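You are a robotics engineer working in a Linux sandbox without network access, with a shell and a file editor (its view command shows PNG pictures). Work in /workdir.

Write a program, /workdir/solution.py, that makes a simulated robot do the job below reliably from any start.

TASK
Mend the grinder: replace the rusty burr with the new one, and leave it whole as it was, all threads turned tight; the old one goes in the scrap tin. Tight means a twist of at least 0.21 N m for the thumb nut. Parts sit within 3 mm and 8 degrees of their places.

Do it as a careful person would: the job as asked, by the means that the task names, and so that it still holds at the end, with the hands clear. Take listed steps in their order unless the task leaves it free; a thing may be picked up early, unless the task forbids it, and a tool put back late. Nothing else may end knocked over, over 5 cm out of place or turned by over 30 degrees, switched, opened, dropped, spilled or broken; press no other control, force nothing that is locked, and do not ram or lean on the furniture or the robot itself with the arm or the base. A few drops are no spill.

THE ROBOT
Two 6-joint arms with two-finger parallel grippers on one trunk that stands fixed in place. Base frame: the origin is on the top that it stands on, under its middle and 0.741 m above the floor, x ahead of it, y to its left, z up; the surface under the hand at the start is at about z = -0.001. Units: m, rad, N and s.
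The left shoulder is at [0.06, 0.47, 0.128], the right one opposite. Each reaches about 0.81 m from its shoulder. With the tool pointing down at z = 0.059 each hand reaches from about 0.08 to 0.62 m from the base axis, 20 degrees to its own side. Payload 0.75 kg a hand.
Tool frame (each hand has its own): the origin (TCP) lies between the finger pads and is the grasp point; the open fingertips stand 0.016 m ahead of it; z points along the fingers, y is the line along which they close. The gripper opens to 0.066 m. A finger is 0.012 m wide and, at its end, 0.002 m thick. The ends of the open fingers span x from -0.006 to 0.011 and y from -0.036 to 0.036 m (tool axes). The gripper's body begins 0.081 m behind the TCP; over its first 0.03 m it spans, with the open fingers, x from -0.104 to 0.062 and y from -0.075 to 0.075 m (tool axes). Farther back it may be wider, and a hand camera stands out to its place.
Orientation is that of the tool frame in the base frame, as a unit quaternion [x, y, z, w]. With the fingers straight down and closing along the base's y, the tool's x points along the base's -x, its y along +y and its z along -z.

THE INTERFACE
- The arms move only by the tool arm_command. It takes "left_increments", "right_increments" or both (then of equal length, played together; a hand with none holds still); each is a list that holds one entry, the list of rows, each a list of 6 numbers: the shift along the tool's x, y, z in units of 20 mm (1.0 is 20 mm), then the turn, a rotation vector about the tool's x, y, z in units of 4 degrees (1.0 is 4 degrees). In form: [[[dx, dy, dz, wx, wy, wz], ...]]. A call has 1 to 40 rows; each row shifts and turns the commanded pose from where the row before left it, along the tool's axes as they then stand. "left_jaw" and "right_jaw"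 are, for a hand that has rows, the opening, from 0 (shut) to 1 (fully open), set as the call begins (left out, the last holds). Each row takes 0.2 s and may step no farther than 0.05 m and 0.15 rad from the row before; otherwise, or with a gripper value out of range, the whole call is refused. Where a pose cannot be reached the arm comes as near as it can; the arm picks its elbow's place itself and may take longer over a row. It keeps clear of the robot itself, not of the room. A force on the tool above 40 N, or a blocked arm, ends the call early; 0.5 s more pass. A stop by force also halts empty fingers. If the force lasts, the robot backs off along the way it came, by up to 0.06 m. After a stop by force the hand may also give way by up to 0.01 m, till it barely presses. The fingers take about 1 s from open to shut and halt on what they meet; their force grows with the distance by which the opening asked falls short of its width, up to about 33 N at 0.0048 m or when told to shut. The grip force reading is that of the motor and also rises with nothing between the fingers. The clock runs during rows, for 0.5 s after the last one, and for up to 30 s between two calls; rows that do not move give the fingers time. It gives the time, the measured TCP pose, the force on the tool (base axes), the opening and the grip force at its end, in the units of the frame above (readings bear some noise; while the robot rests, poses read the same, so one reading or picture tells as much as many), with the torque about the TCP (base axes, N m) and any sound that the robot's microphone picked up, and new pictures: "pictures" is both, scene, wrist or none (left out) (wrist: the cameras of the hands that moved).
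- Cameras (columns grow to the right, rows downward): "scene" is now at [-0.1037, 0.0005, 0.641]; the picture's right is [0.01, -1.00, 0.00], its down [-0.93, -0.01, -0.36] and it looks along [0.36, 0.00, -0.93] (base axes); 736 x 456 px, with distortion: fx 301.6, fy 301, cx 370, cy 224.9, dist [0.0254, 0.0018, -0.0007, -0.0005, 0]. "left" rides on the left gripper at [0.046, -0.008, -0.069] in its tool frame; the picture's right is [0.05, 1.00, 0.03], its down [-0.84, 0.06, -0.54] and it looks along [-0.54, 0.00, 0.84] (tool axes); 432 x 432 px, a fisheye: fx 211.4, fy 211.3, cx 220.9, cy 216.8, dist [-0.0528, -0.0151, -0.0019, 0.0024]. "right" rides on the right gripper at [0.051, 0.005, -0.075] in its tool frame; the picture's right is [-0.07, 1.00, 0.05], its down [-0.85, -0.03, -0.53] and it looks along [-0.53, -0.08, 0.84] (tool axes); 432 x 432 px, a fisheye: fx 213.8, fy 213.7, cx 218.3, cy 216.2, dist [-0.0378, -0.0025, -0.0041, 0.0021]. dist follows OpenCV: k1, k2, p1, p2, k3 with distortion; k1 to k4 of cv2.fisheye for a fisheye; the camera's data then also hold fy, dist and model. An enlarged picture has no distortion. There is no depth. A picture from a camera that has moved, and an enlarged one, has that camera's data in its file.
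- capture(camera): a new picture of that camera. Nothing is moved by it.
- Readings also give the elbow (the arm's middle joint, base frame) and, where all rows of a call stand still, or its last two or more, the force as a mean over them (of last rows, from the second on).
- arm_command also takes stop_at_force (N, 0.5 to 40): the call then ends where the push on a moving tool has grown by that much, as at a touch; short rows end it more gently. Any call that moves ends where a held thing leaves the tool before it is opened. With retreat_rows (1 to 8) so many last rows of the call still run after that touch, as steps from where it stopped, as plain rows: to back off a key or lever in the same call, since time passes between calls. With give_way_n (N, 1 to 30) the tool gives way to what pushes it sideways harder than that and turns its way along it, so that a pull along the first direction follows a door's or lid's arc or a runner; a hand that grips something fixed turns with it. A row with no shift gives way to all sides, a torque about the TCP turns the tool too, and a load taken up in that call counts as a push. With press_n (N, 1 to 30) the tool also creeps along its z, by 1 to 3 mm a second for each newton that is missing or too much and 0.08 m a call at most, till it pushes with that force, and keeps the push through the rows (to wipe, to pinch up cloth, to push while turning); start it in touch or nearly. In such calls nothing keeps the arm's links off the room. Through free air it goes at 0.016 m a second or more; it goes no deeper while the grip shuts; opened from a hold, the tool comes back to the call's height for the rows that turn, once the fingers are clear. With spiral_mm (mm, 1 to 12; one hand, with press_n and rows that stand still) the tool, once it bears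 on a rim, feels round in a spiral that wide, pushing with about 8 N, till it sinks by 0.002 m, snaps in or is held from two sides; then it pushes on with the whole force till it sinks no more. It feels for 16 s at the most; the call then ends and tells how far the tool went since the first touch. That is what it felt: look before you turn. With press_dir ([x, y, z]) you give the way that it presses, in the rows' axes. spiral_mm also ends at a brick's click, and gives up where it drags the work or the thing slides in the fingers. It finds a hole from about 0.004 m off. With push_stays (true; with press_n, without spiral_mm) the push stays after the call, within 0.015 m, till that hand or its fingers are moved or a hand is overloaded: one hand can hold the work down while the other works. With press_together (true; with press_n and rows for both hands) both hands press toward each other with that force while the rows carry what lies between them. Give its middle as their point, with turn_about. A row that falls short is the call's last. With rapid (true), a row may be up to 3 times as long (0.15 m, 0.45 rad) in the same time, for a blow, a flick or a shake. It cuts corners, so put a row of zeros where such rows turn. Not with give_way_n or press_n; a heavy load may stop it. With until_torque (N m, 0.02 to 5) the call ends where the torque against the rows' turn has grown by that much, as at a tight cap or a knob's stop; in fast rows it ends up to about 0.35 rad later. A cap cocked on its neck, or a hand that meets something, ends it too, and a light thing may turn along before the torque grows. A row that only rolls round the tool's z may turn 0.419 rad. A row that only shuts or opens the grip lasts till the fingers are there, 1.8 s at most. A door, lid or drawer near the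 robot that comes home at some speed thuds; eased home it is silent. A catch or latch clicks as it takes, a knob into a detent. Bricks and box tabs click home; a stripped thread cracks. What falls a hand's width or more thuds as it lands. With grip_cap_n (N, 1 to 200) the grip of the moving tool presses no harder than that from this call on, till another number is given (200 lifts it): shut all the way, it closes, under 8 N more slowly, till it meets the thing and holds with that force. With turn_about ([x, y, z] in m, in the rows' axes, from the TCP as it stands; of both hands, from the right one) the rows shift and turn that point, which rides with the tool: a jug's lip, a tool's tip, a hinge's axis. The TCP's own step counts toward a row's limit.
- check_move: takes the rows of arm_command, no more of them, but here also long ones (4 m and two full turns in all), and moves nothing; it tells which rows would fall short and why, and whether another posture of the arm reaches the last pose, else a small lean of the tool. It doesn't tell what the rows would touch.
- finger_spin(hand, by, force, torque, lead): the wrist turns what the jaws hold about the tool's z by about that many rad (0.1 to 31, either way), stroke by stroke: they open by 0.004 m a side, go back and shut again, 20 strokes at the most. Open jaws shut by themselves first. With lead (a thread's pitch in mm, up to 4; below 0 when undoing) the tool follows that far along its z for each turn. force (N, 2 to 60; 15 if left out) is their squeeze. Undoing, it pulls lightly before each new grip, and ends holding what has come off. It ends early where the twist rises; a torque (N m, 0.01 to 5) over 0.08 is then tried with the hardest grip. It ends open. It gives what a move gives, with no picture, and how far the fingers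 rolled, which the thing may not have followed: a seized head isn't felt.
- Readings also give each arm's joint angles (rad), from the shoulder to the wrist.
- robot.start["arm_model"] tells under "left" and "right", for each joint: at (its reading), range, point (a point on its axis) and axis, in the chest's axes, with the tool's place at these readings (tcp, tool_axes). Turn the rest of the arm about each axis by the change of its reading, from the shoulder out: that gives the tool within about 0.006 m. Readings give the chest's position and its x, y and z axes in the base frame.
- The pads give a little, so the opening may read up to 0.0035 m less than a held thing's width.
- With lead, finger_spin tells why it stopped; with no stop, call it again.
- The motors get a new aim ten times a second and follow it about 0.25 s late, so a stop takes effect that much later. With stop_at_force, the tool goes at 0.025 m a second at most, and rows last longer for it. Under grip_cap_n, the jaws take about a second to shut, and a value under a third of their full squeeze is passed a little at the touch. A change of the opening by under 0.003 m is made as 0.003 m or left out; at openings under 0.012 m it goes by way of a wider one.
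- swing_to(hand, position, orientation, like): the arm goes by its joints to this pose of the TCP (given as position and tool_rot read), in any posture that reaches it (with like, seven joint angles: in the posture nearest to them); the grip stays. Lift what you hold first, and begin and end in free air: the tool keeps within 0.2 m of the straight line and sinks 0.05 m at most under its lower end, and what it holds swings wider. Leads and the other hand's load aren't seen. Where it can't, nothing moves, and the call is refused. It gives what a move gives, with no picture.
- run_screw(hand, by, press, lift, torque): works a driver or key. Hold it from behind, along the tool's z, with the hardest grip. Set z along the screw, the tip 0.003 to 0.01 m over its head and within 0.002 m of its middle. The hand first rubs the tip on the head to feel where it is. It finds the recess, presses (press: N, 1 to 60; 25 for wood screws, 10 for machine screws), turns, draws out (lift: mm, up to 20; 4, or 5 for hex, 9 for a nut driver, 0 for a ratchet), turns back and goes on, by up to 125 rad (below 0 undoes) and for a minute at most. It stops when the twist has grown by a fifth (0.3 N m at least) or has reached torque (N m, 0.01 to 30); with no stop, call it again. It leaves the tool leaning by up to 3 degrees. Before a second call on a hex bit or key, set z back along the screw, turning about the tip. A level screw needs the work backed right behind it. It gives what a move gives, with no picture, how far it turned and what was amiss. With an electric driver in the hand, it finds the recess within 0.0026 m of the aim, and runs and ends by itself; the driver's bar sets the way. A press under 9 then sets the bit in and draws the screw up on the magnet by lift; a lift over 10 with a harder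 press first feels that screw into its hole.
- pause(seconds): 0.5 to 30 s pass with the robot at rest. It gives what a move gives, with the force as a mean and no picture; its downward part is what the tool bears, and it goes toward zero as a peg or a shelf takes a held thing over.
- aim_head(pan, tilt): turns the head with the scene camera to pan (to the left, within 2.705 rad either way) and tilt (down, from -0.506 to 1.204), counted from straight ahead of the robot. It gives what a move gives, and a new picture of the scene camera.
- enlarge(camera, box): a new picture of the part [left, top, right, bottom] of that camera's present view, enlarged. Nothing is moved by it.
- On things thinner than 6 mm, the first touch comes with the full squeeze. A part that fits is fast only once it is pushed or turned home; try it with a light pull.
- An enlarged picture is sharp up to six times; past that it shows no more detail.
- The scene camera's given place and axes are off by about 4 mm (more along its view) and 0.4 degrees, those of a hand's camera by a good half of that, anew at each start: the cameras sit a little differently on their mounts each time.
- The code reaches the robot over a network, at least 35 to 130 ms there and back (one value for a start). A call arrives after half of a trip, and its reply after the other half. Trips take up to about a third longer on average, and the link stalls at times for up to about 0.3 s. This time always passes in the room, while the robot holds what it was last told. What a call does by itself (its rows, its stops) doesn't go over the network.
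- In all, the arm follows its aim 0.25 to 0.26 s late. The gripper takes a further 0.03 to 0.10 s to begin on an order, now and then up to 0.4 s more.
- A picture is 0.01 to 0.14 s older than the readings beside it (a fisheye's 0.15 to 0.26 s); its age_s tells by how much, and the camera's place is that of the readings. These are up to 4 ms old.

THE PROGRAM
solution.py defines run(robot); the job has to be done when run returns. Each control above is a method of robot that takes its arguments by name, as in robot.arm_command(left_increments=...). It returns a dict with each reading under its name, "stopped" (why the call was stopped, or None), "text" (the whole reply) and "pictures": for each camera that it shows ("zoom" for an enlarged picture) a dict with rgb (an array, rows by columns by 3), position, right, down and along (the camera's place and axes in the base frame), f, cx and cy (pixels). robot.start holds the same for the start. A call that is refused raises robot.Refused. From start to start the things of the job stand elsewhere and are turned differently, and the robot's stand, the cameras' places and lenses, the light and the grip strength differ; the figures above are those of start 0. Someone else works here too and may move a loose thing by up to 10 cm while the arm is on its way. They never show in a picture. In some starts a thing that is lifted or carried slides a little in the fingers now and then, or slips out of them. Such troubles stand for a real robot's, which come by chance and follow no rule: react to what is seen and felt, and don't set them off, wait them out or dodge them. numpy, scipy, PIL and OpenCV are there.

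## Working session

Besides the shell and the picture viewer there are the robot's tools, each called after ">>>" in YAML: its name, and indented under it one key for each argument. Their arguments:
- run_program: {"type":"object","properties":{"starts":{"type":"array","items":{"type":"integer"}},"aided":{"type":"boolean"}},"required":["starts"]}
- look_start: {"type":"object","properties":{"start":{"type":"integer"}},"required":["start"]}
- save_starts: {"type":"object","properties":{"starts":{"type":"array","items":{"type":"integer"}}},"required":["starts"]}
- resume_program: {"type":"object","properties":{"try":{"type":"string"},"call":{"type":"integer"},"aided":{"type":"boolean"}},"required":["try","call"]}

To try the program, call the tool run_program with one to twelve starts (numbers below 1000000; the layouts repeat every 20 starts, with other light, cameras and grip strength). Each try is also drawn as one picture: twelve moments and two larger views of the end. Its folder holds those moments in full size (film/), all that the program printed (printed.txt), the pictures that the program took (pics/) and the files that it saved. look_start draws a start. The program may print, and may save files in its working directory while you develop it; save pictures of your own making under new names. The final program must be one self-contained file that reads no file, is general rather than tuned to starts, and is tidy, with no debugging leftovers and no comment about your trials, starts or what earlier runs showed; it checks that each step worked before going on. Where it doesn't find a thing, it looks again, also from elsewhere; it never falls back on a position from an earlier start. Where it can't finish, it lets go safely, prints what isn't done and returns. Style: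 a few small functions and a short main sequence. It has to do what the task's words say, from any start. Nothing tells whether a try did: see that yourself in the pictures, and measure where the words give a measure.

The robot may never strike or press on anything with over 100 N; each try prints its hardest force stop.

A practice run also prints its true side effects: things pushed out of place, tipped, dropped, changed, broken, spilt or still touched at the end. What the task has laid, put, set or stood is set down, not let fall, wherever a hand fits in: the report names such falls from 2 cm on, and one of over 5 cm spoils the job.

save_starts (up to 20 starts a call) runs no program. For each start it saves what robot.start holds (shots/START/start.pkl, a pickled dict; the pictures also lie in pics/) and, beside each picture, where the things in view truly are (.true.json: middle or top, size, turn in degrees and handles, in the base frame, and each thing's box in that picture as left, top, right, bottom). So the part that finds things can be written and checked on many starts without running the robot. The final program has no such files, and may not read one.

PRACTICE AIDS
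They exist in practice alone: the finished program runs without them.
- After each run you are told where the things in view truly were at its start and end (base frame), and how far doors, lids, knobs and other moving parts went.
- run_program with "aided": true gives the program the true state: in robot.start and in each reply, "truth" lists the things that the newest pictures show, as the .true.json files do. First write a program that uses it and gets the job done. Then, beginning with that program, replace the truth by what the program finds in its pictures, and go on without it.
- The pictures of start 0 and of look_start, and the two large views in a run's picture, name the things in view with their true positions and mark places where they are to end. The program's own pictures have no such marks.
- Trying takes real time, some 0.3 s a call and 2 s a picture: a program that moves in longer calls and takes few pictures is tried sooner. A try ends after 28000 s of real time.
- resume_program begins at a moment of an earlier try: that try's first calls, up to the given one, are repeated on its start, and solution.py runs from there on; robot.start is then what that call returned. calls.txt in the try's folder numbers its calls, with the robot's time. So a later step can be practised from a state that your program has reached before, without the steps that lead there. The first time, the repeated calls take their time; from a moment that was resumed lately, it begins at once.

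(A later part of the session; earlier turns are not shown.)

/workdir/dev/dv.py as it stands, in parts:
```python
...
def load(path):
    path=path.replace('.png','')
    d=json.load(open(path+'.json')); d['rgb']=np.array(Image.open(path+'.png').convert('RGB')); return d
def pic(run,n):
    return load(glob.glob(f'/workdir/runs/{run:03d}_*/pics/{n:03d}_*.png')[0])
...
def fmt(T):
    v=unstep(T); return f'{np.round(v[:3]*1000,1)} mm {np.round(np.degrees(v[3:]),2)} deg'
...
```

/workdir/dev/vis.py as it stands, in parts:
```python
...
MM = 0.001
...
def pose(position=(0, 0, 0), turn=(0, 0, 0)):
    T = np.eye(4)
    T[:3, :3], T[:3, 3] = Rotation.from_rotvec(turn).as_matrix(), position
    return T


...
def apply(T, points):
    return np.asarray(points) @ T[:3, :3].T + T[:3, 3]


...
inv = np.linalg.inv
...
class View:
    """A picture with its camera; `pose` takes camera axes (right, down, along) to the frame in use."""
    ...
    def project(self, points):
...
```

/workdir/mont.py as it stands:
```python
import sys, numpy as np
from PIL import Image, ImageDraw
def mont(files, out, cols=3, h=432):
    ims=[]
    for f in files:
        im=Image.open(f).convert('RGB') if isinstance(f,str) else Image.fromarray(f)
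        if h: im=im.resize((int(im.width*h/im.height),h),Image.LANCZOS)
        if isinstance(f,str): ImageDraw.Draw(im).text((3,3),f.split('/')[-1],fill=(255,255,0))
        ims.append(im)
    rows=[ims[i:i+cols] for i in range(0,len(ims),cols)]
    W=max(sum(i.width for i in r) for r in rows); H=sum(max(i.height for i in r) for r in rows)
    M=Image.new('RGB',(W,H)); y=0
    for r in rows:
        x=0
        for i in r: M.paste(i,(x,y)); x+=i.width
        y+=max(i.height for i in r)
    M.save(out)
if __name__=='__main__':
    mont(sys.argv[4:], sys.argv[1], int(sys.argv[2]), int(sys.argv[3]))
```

View /workdir/pics/ov.png

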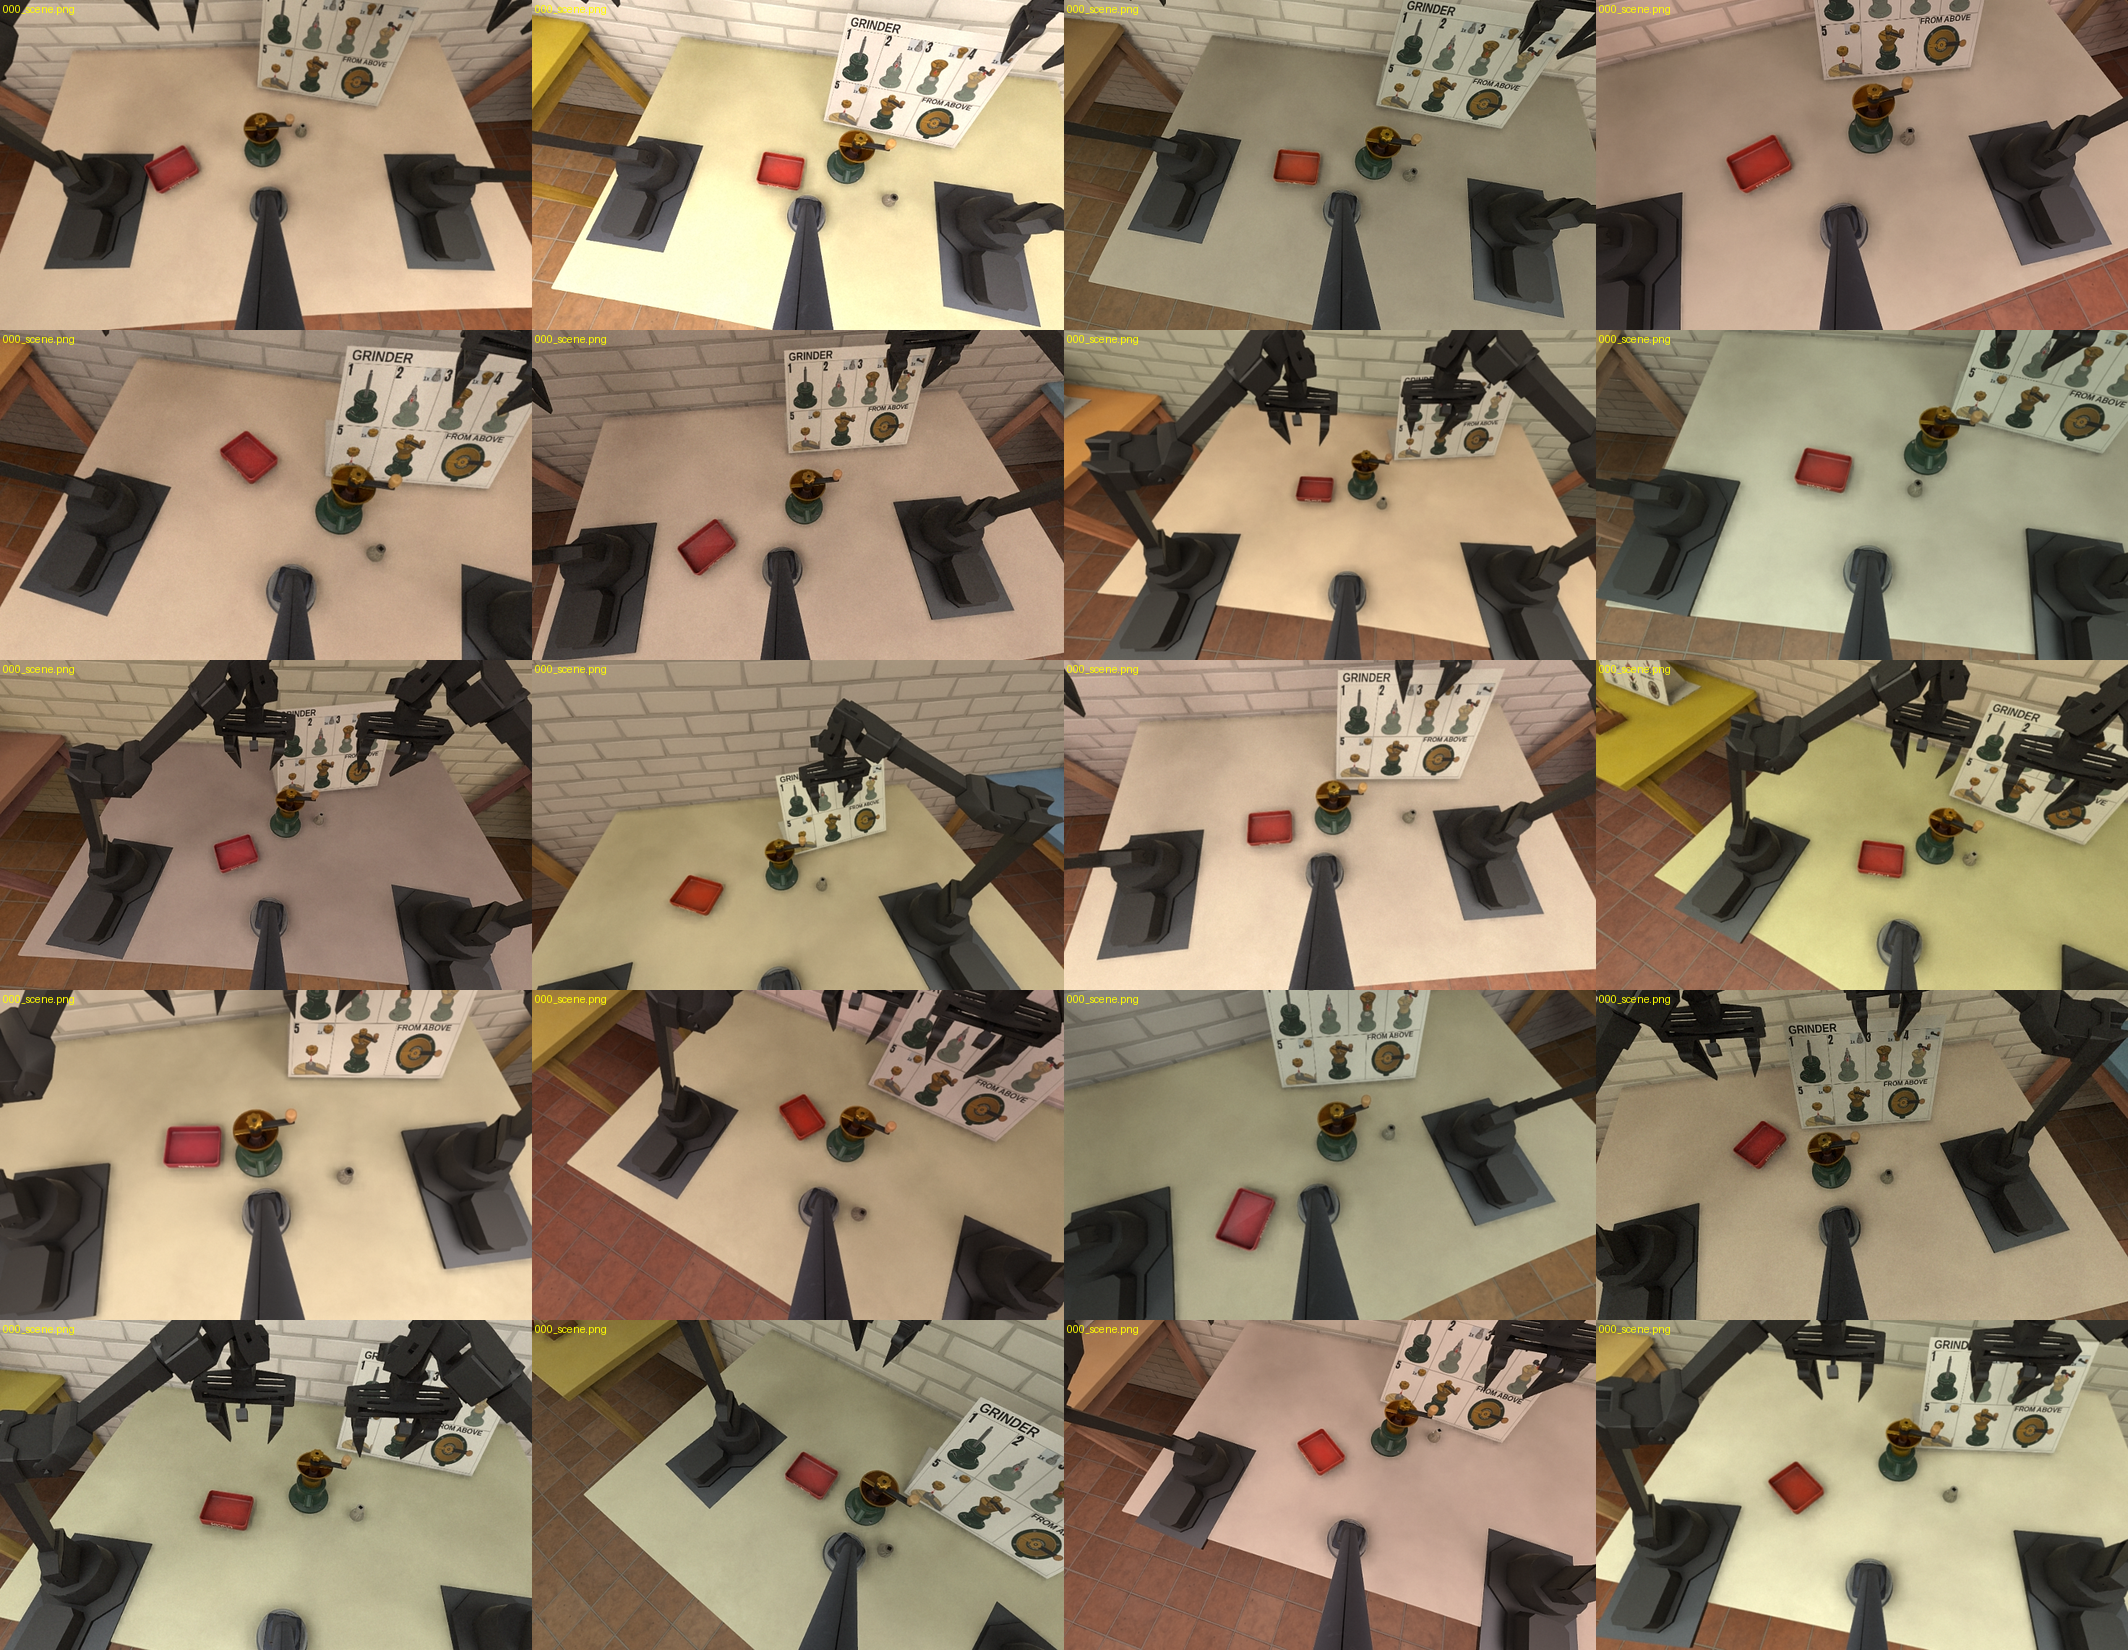

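View /workdir/runs/008_start4/film.png

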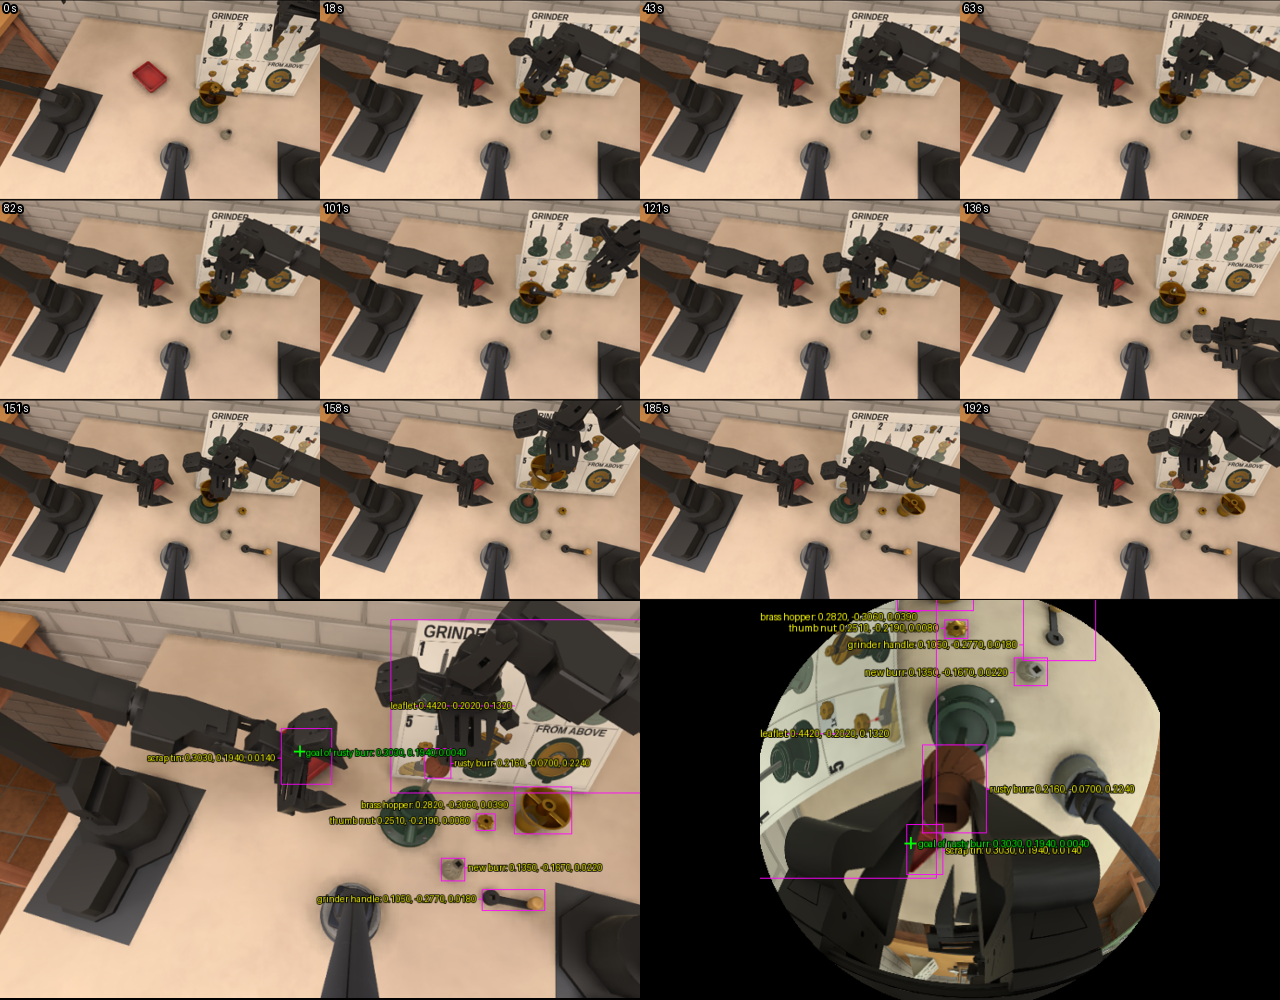

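```bash
cd /workdir && ls runs/008_start4/pics/*.png | tail -22 | xargs -n1 basename | tr '\n' ' ' && cd runs/008_start4/pics && python3 /workdir/mont.py /workdir/pics/ih.png 5 400 011_zoom.png 020_zoom.png 067_zoom.png 068_zoom.png 075_zoom.png 079_zoom.png 088_zoom.png 096_zoom.png 099_zoom.png 110_zoom.png 119_zoom.png 128_zoom.png 139_zoom.png 138_zoom.png 149_zoom.png 157_zoom.png 158_zoom.png $(ls *zoom.png | tail -7 | head -5); cat 067_zoom.json
```

```text
138_zoom.png 139_zoom.png 140_zoom.png 146_zoom.png 149_zoom.png 150_zoom.png 151_scene.png 157_zoom.png 158_zoom.png 160_zoom.png 161_zoom.png 162_zoom.png 167_zoom.png 168_zoom.png 170_scene.png 172_scene.png 174_scene.png 175_zoom.png 176_zoom.png 177_zoom.png 178_zoom.png 179_zoom.png {"position": [0.184, -0.1126, 0.3129], "right": [-0.9517, 0.2968, -0.0777], "down": [0.215, 0.8261, 0.5209], "along": [0.2188, 0.4791, -0.8501], "f": 565.2, "cx": 284.0, "cy": 263.7, "age_s": 0.189}
```

View /workdir/pics/ih.png

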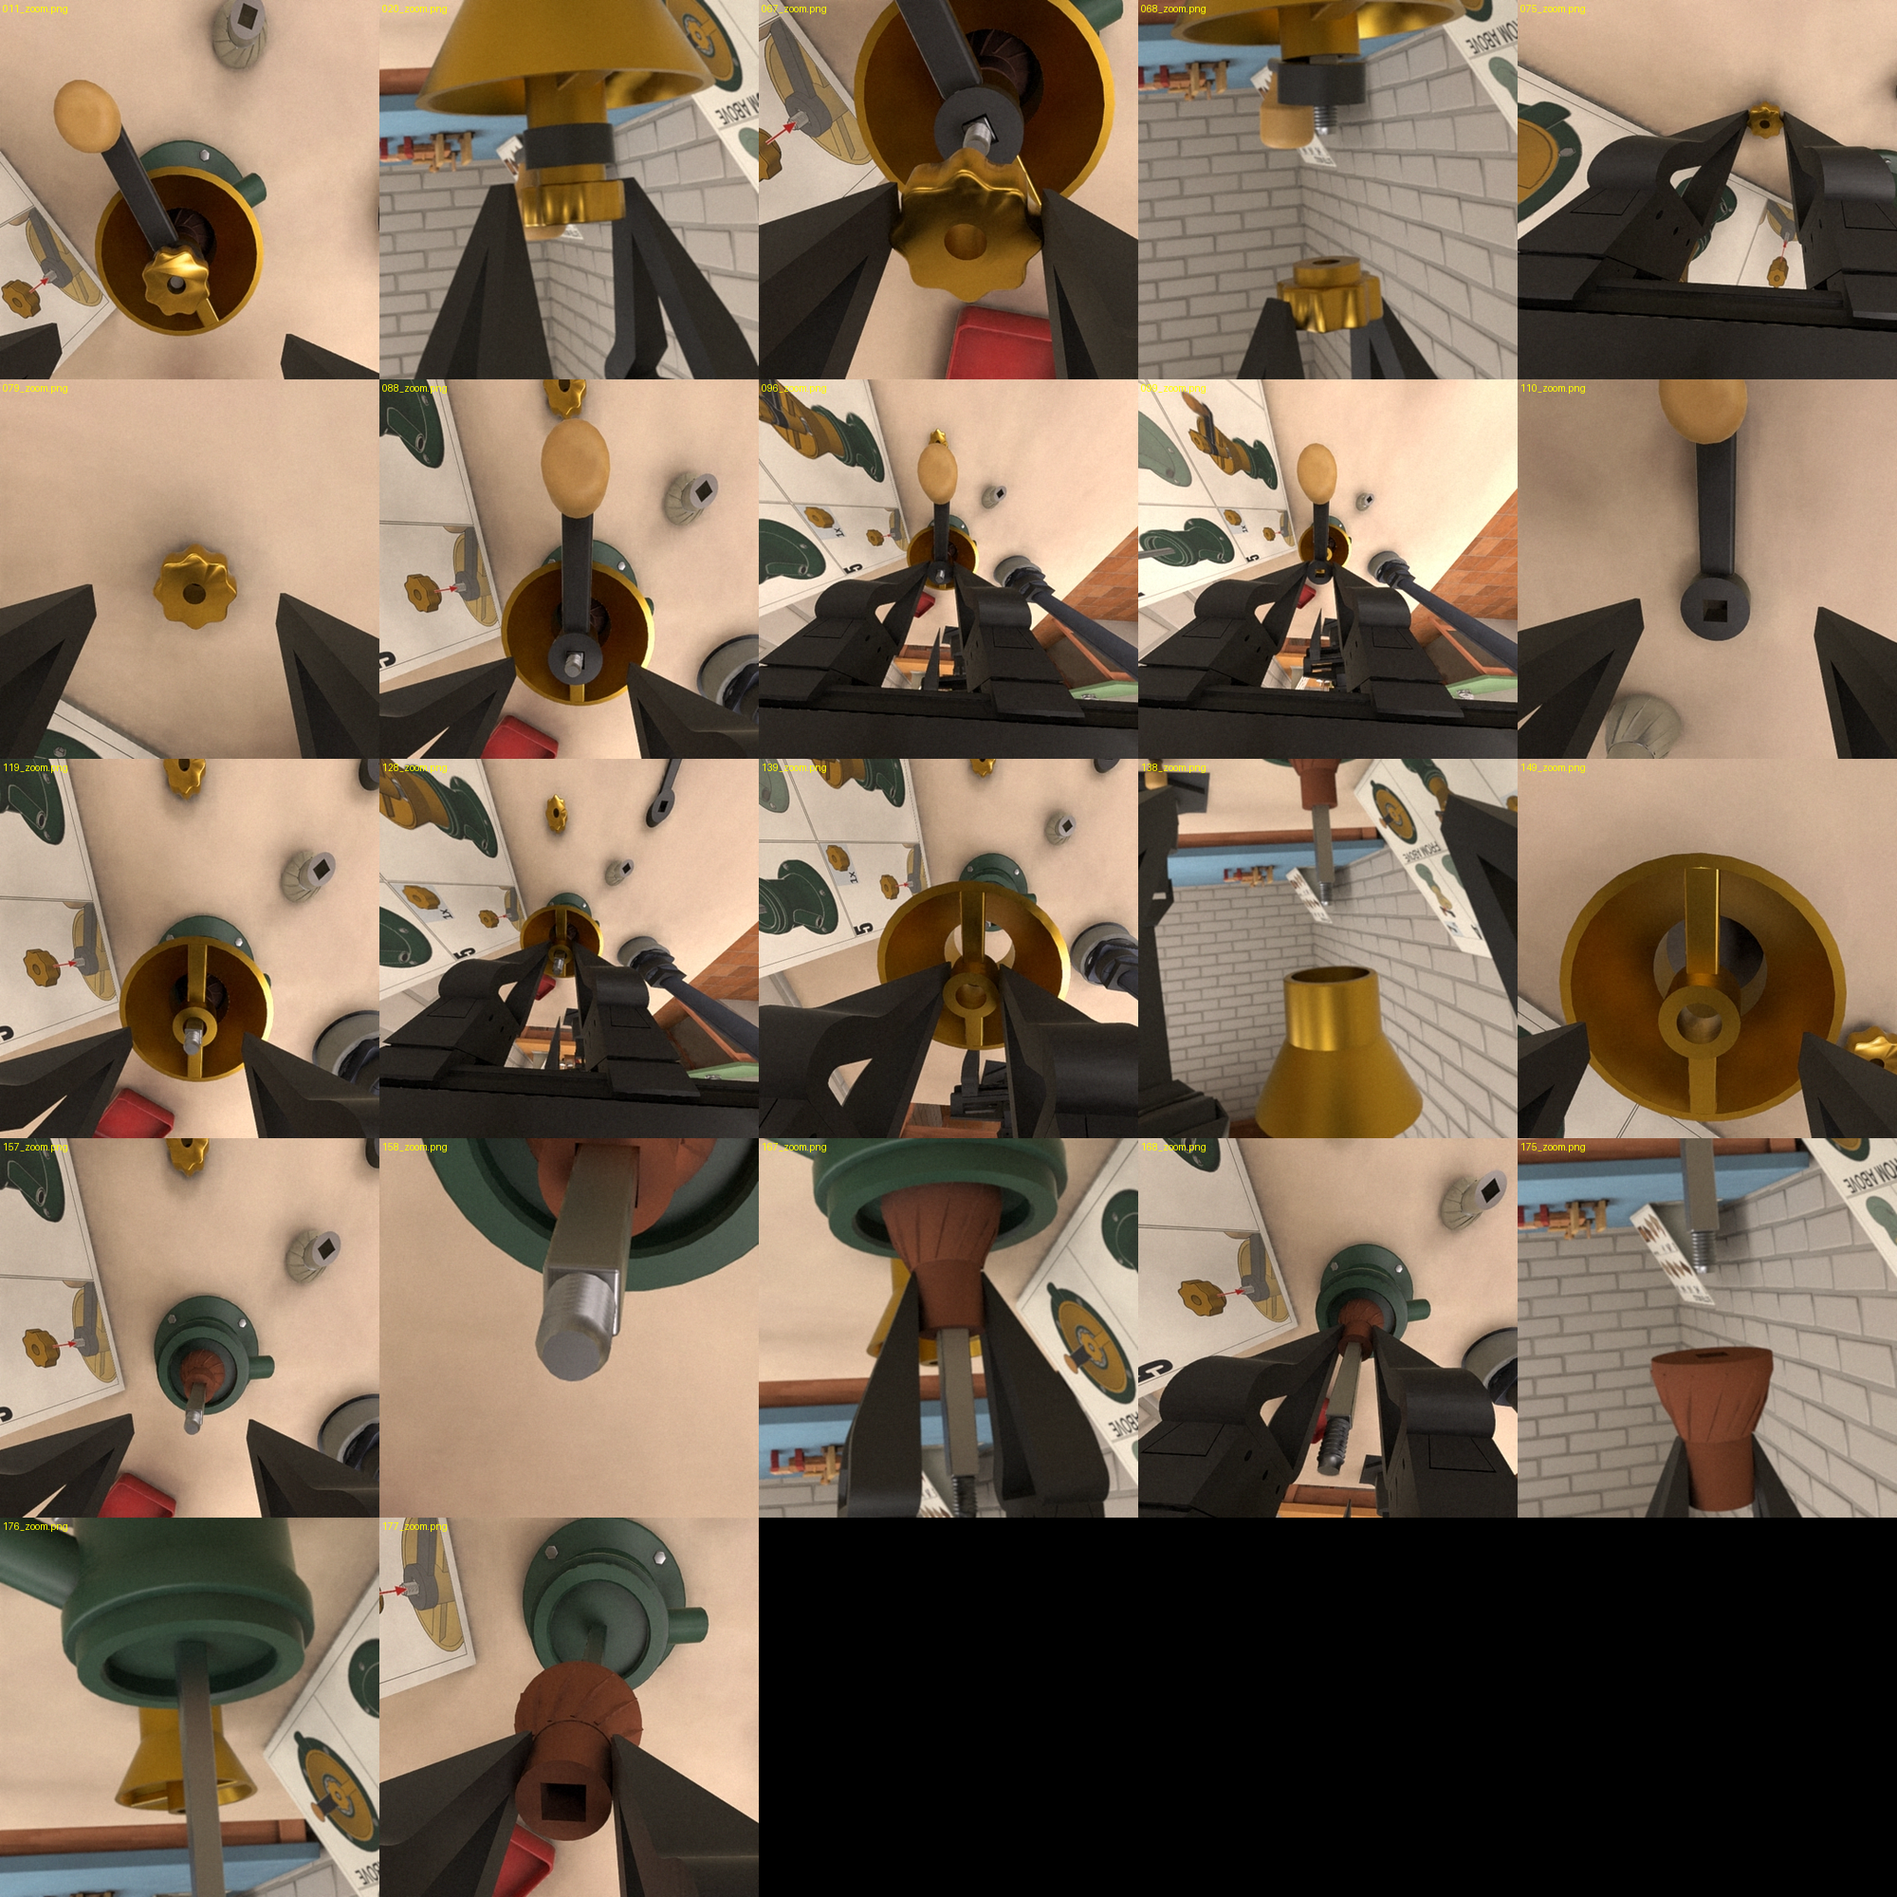

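```bash
cd /workdir/dev && rm -f ba.pkl ba2.pkl && cat > f1.py <<'E'
from dv import *
ims=[]
for st,side in ((0,'right'),(3,'left')):
    s=pickle.load(open(f'../shots/{st}/start.pkl','rb')); v=View(s['pictures'][side])
    T=pose(s[side+'_position'],Rotation.from_quat(s[side+'_tool_rot']).as_rotvec())
    print(fmt(inv(T)@v.pose), s[side+'_grip_width'])
    k=2.3; im=cv2.resize(np.uint8(255*(v.rgb/255.)**0.6),None,fx=k,fy=k,interpolation=cv2.INTER_CUBIC)
    for y in (-33,33):
        for x in (-6,6):
            for z in (16,0,-20,-40):
                p=(v.project(apply(T,np.array([x,y,z])*MM))+.5)*k
                cv2.circle(im,tuple(np.int32(p)),2,(255,0,0) if x>0 else (0,255,0),-1)
    ims.append(im)
for n in (20,167,175,88):
    p=pic(8,n); ims.append(np.uint8(255*(p['rgb']/255.)**0.5))
mont(ims[:2],'../pics/a.png',2,990); mont(ims[2:],'../pics/b.png',4,480)
E
python3 f1.py
```

```text
[ 50.3   4.6 -75. ] mm [-22.15 -28.62  90.12] deg 0.066
[ 51.3  -3.7 -73. ] mm [-27.87 -30.77  82.74] deg 0.066
```

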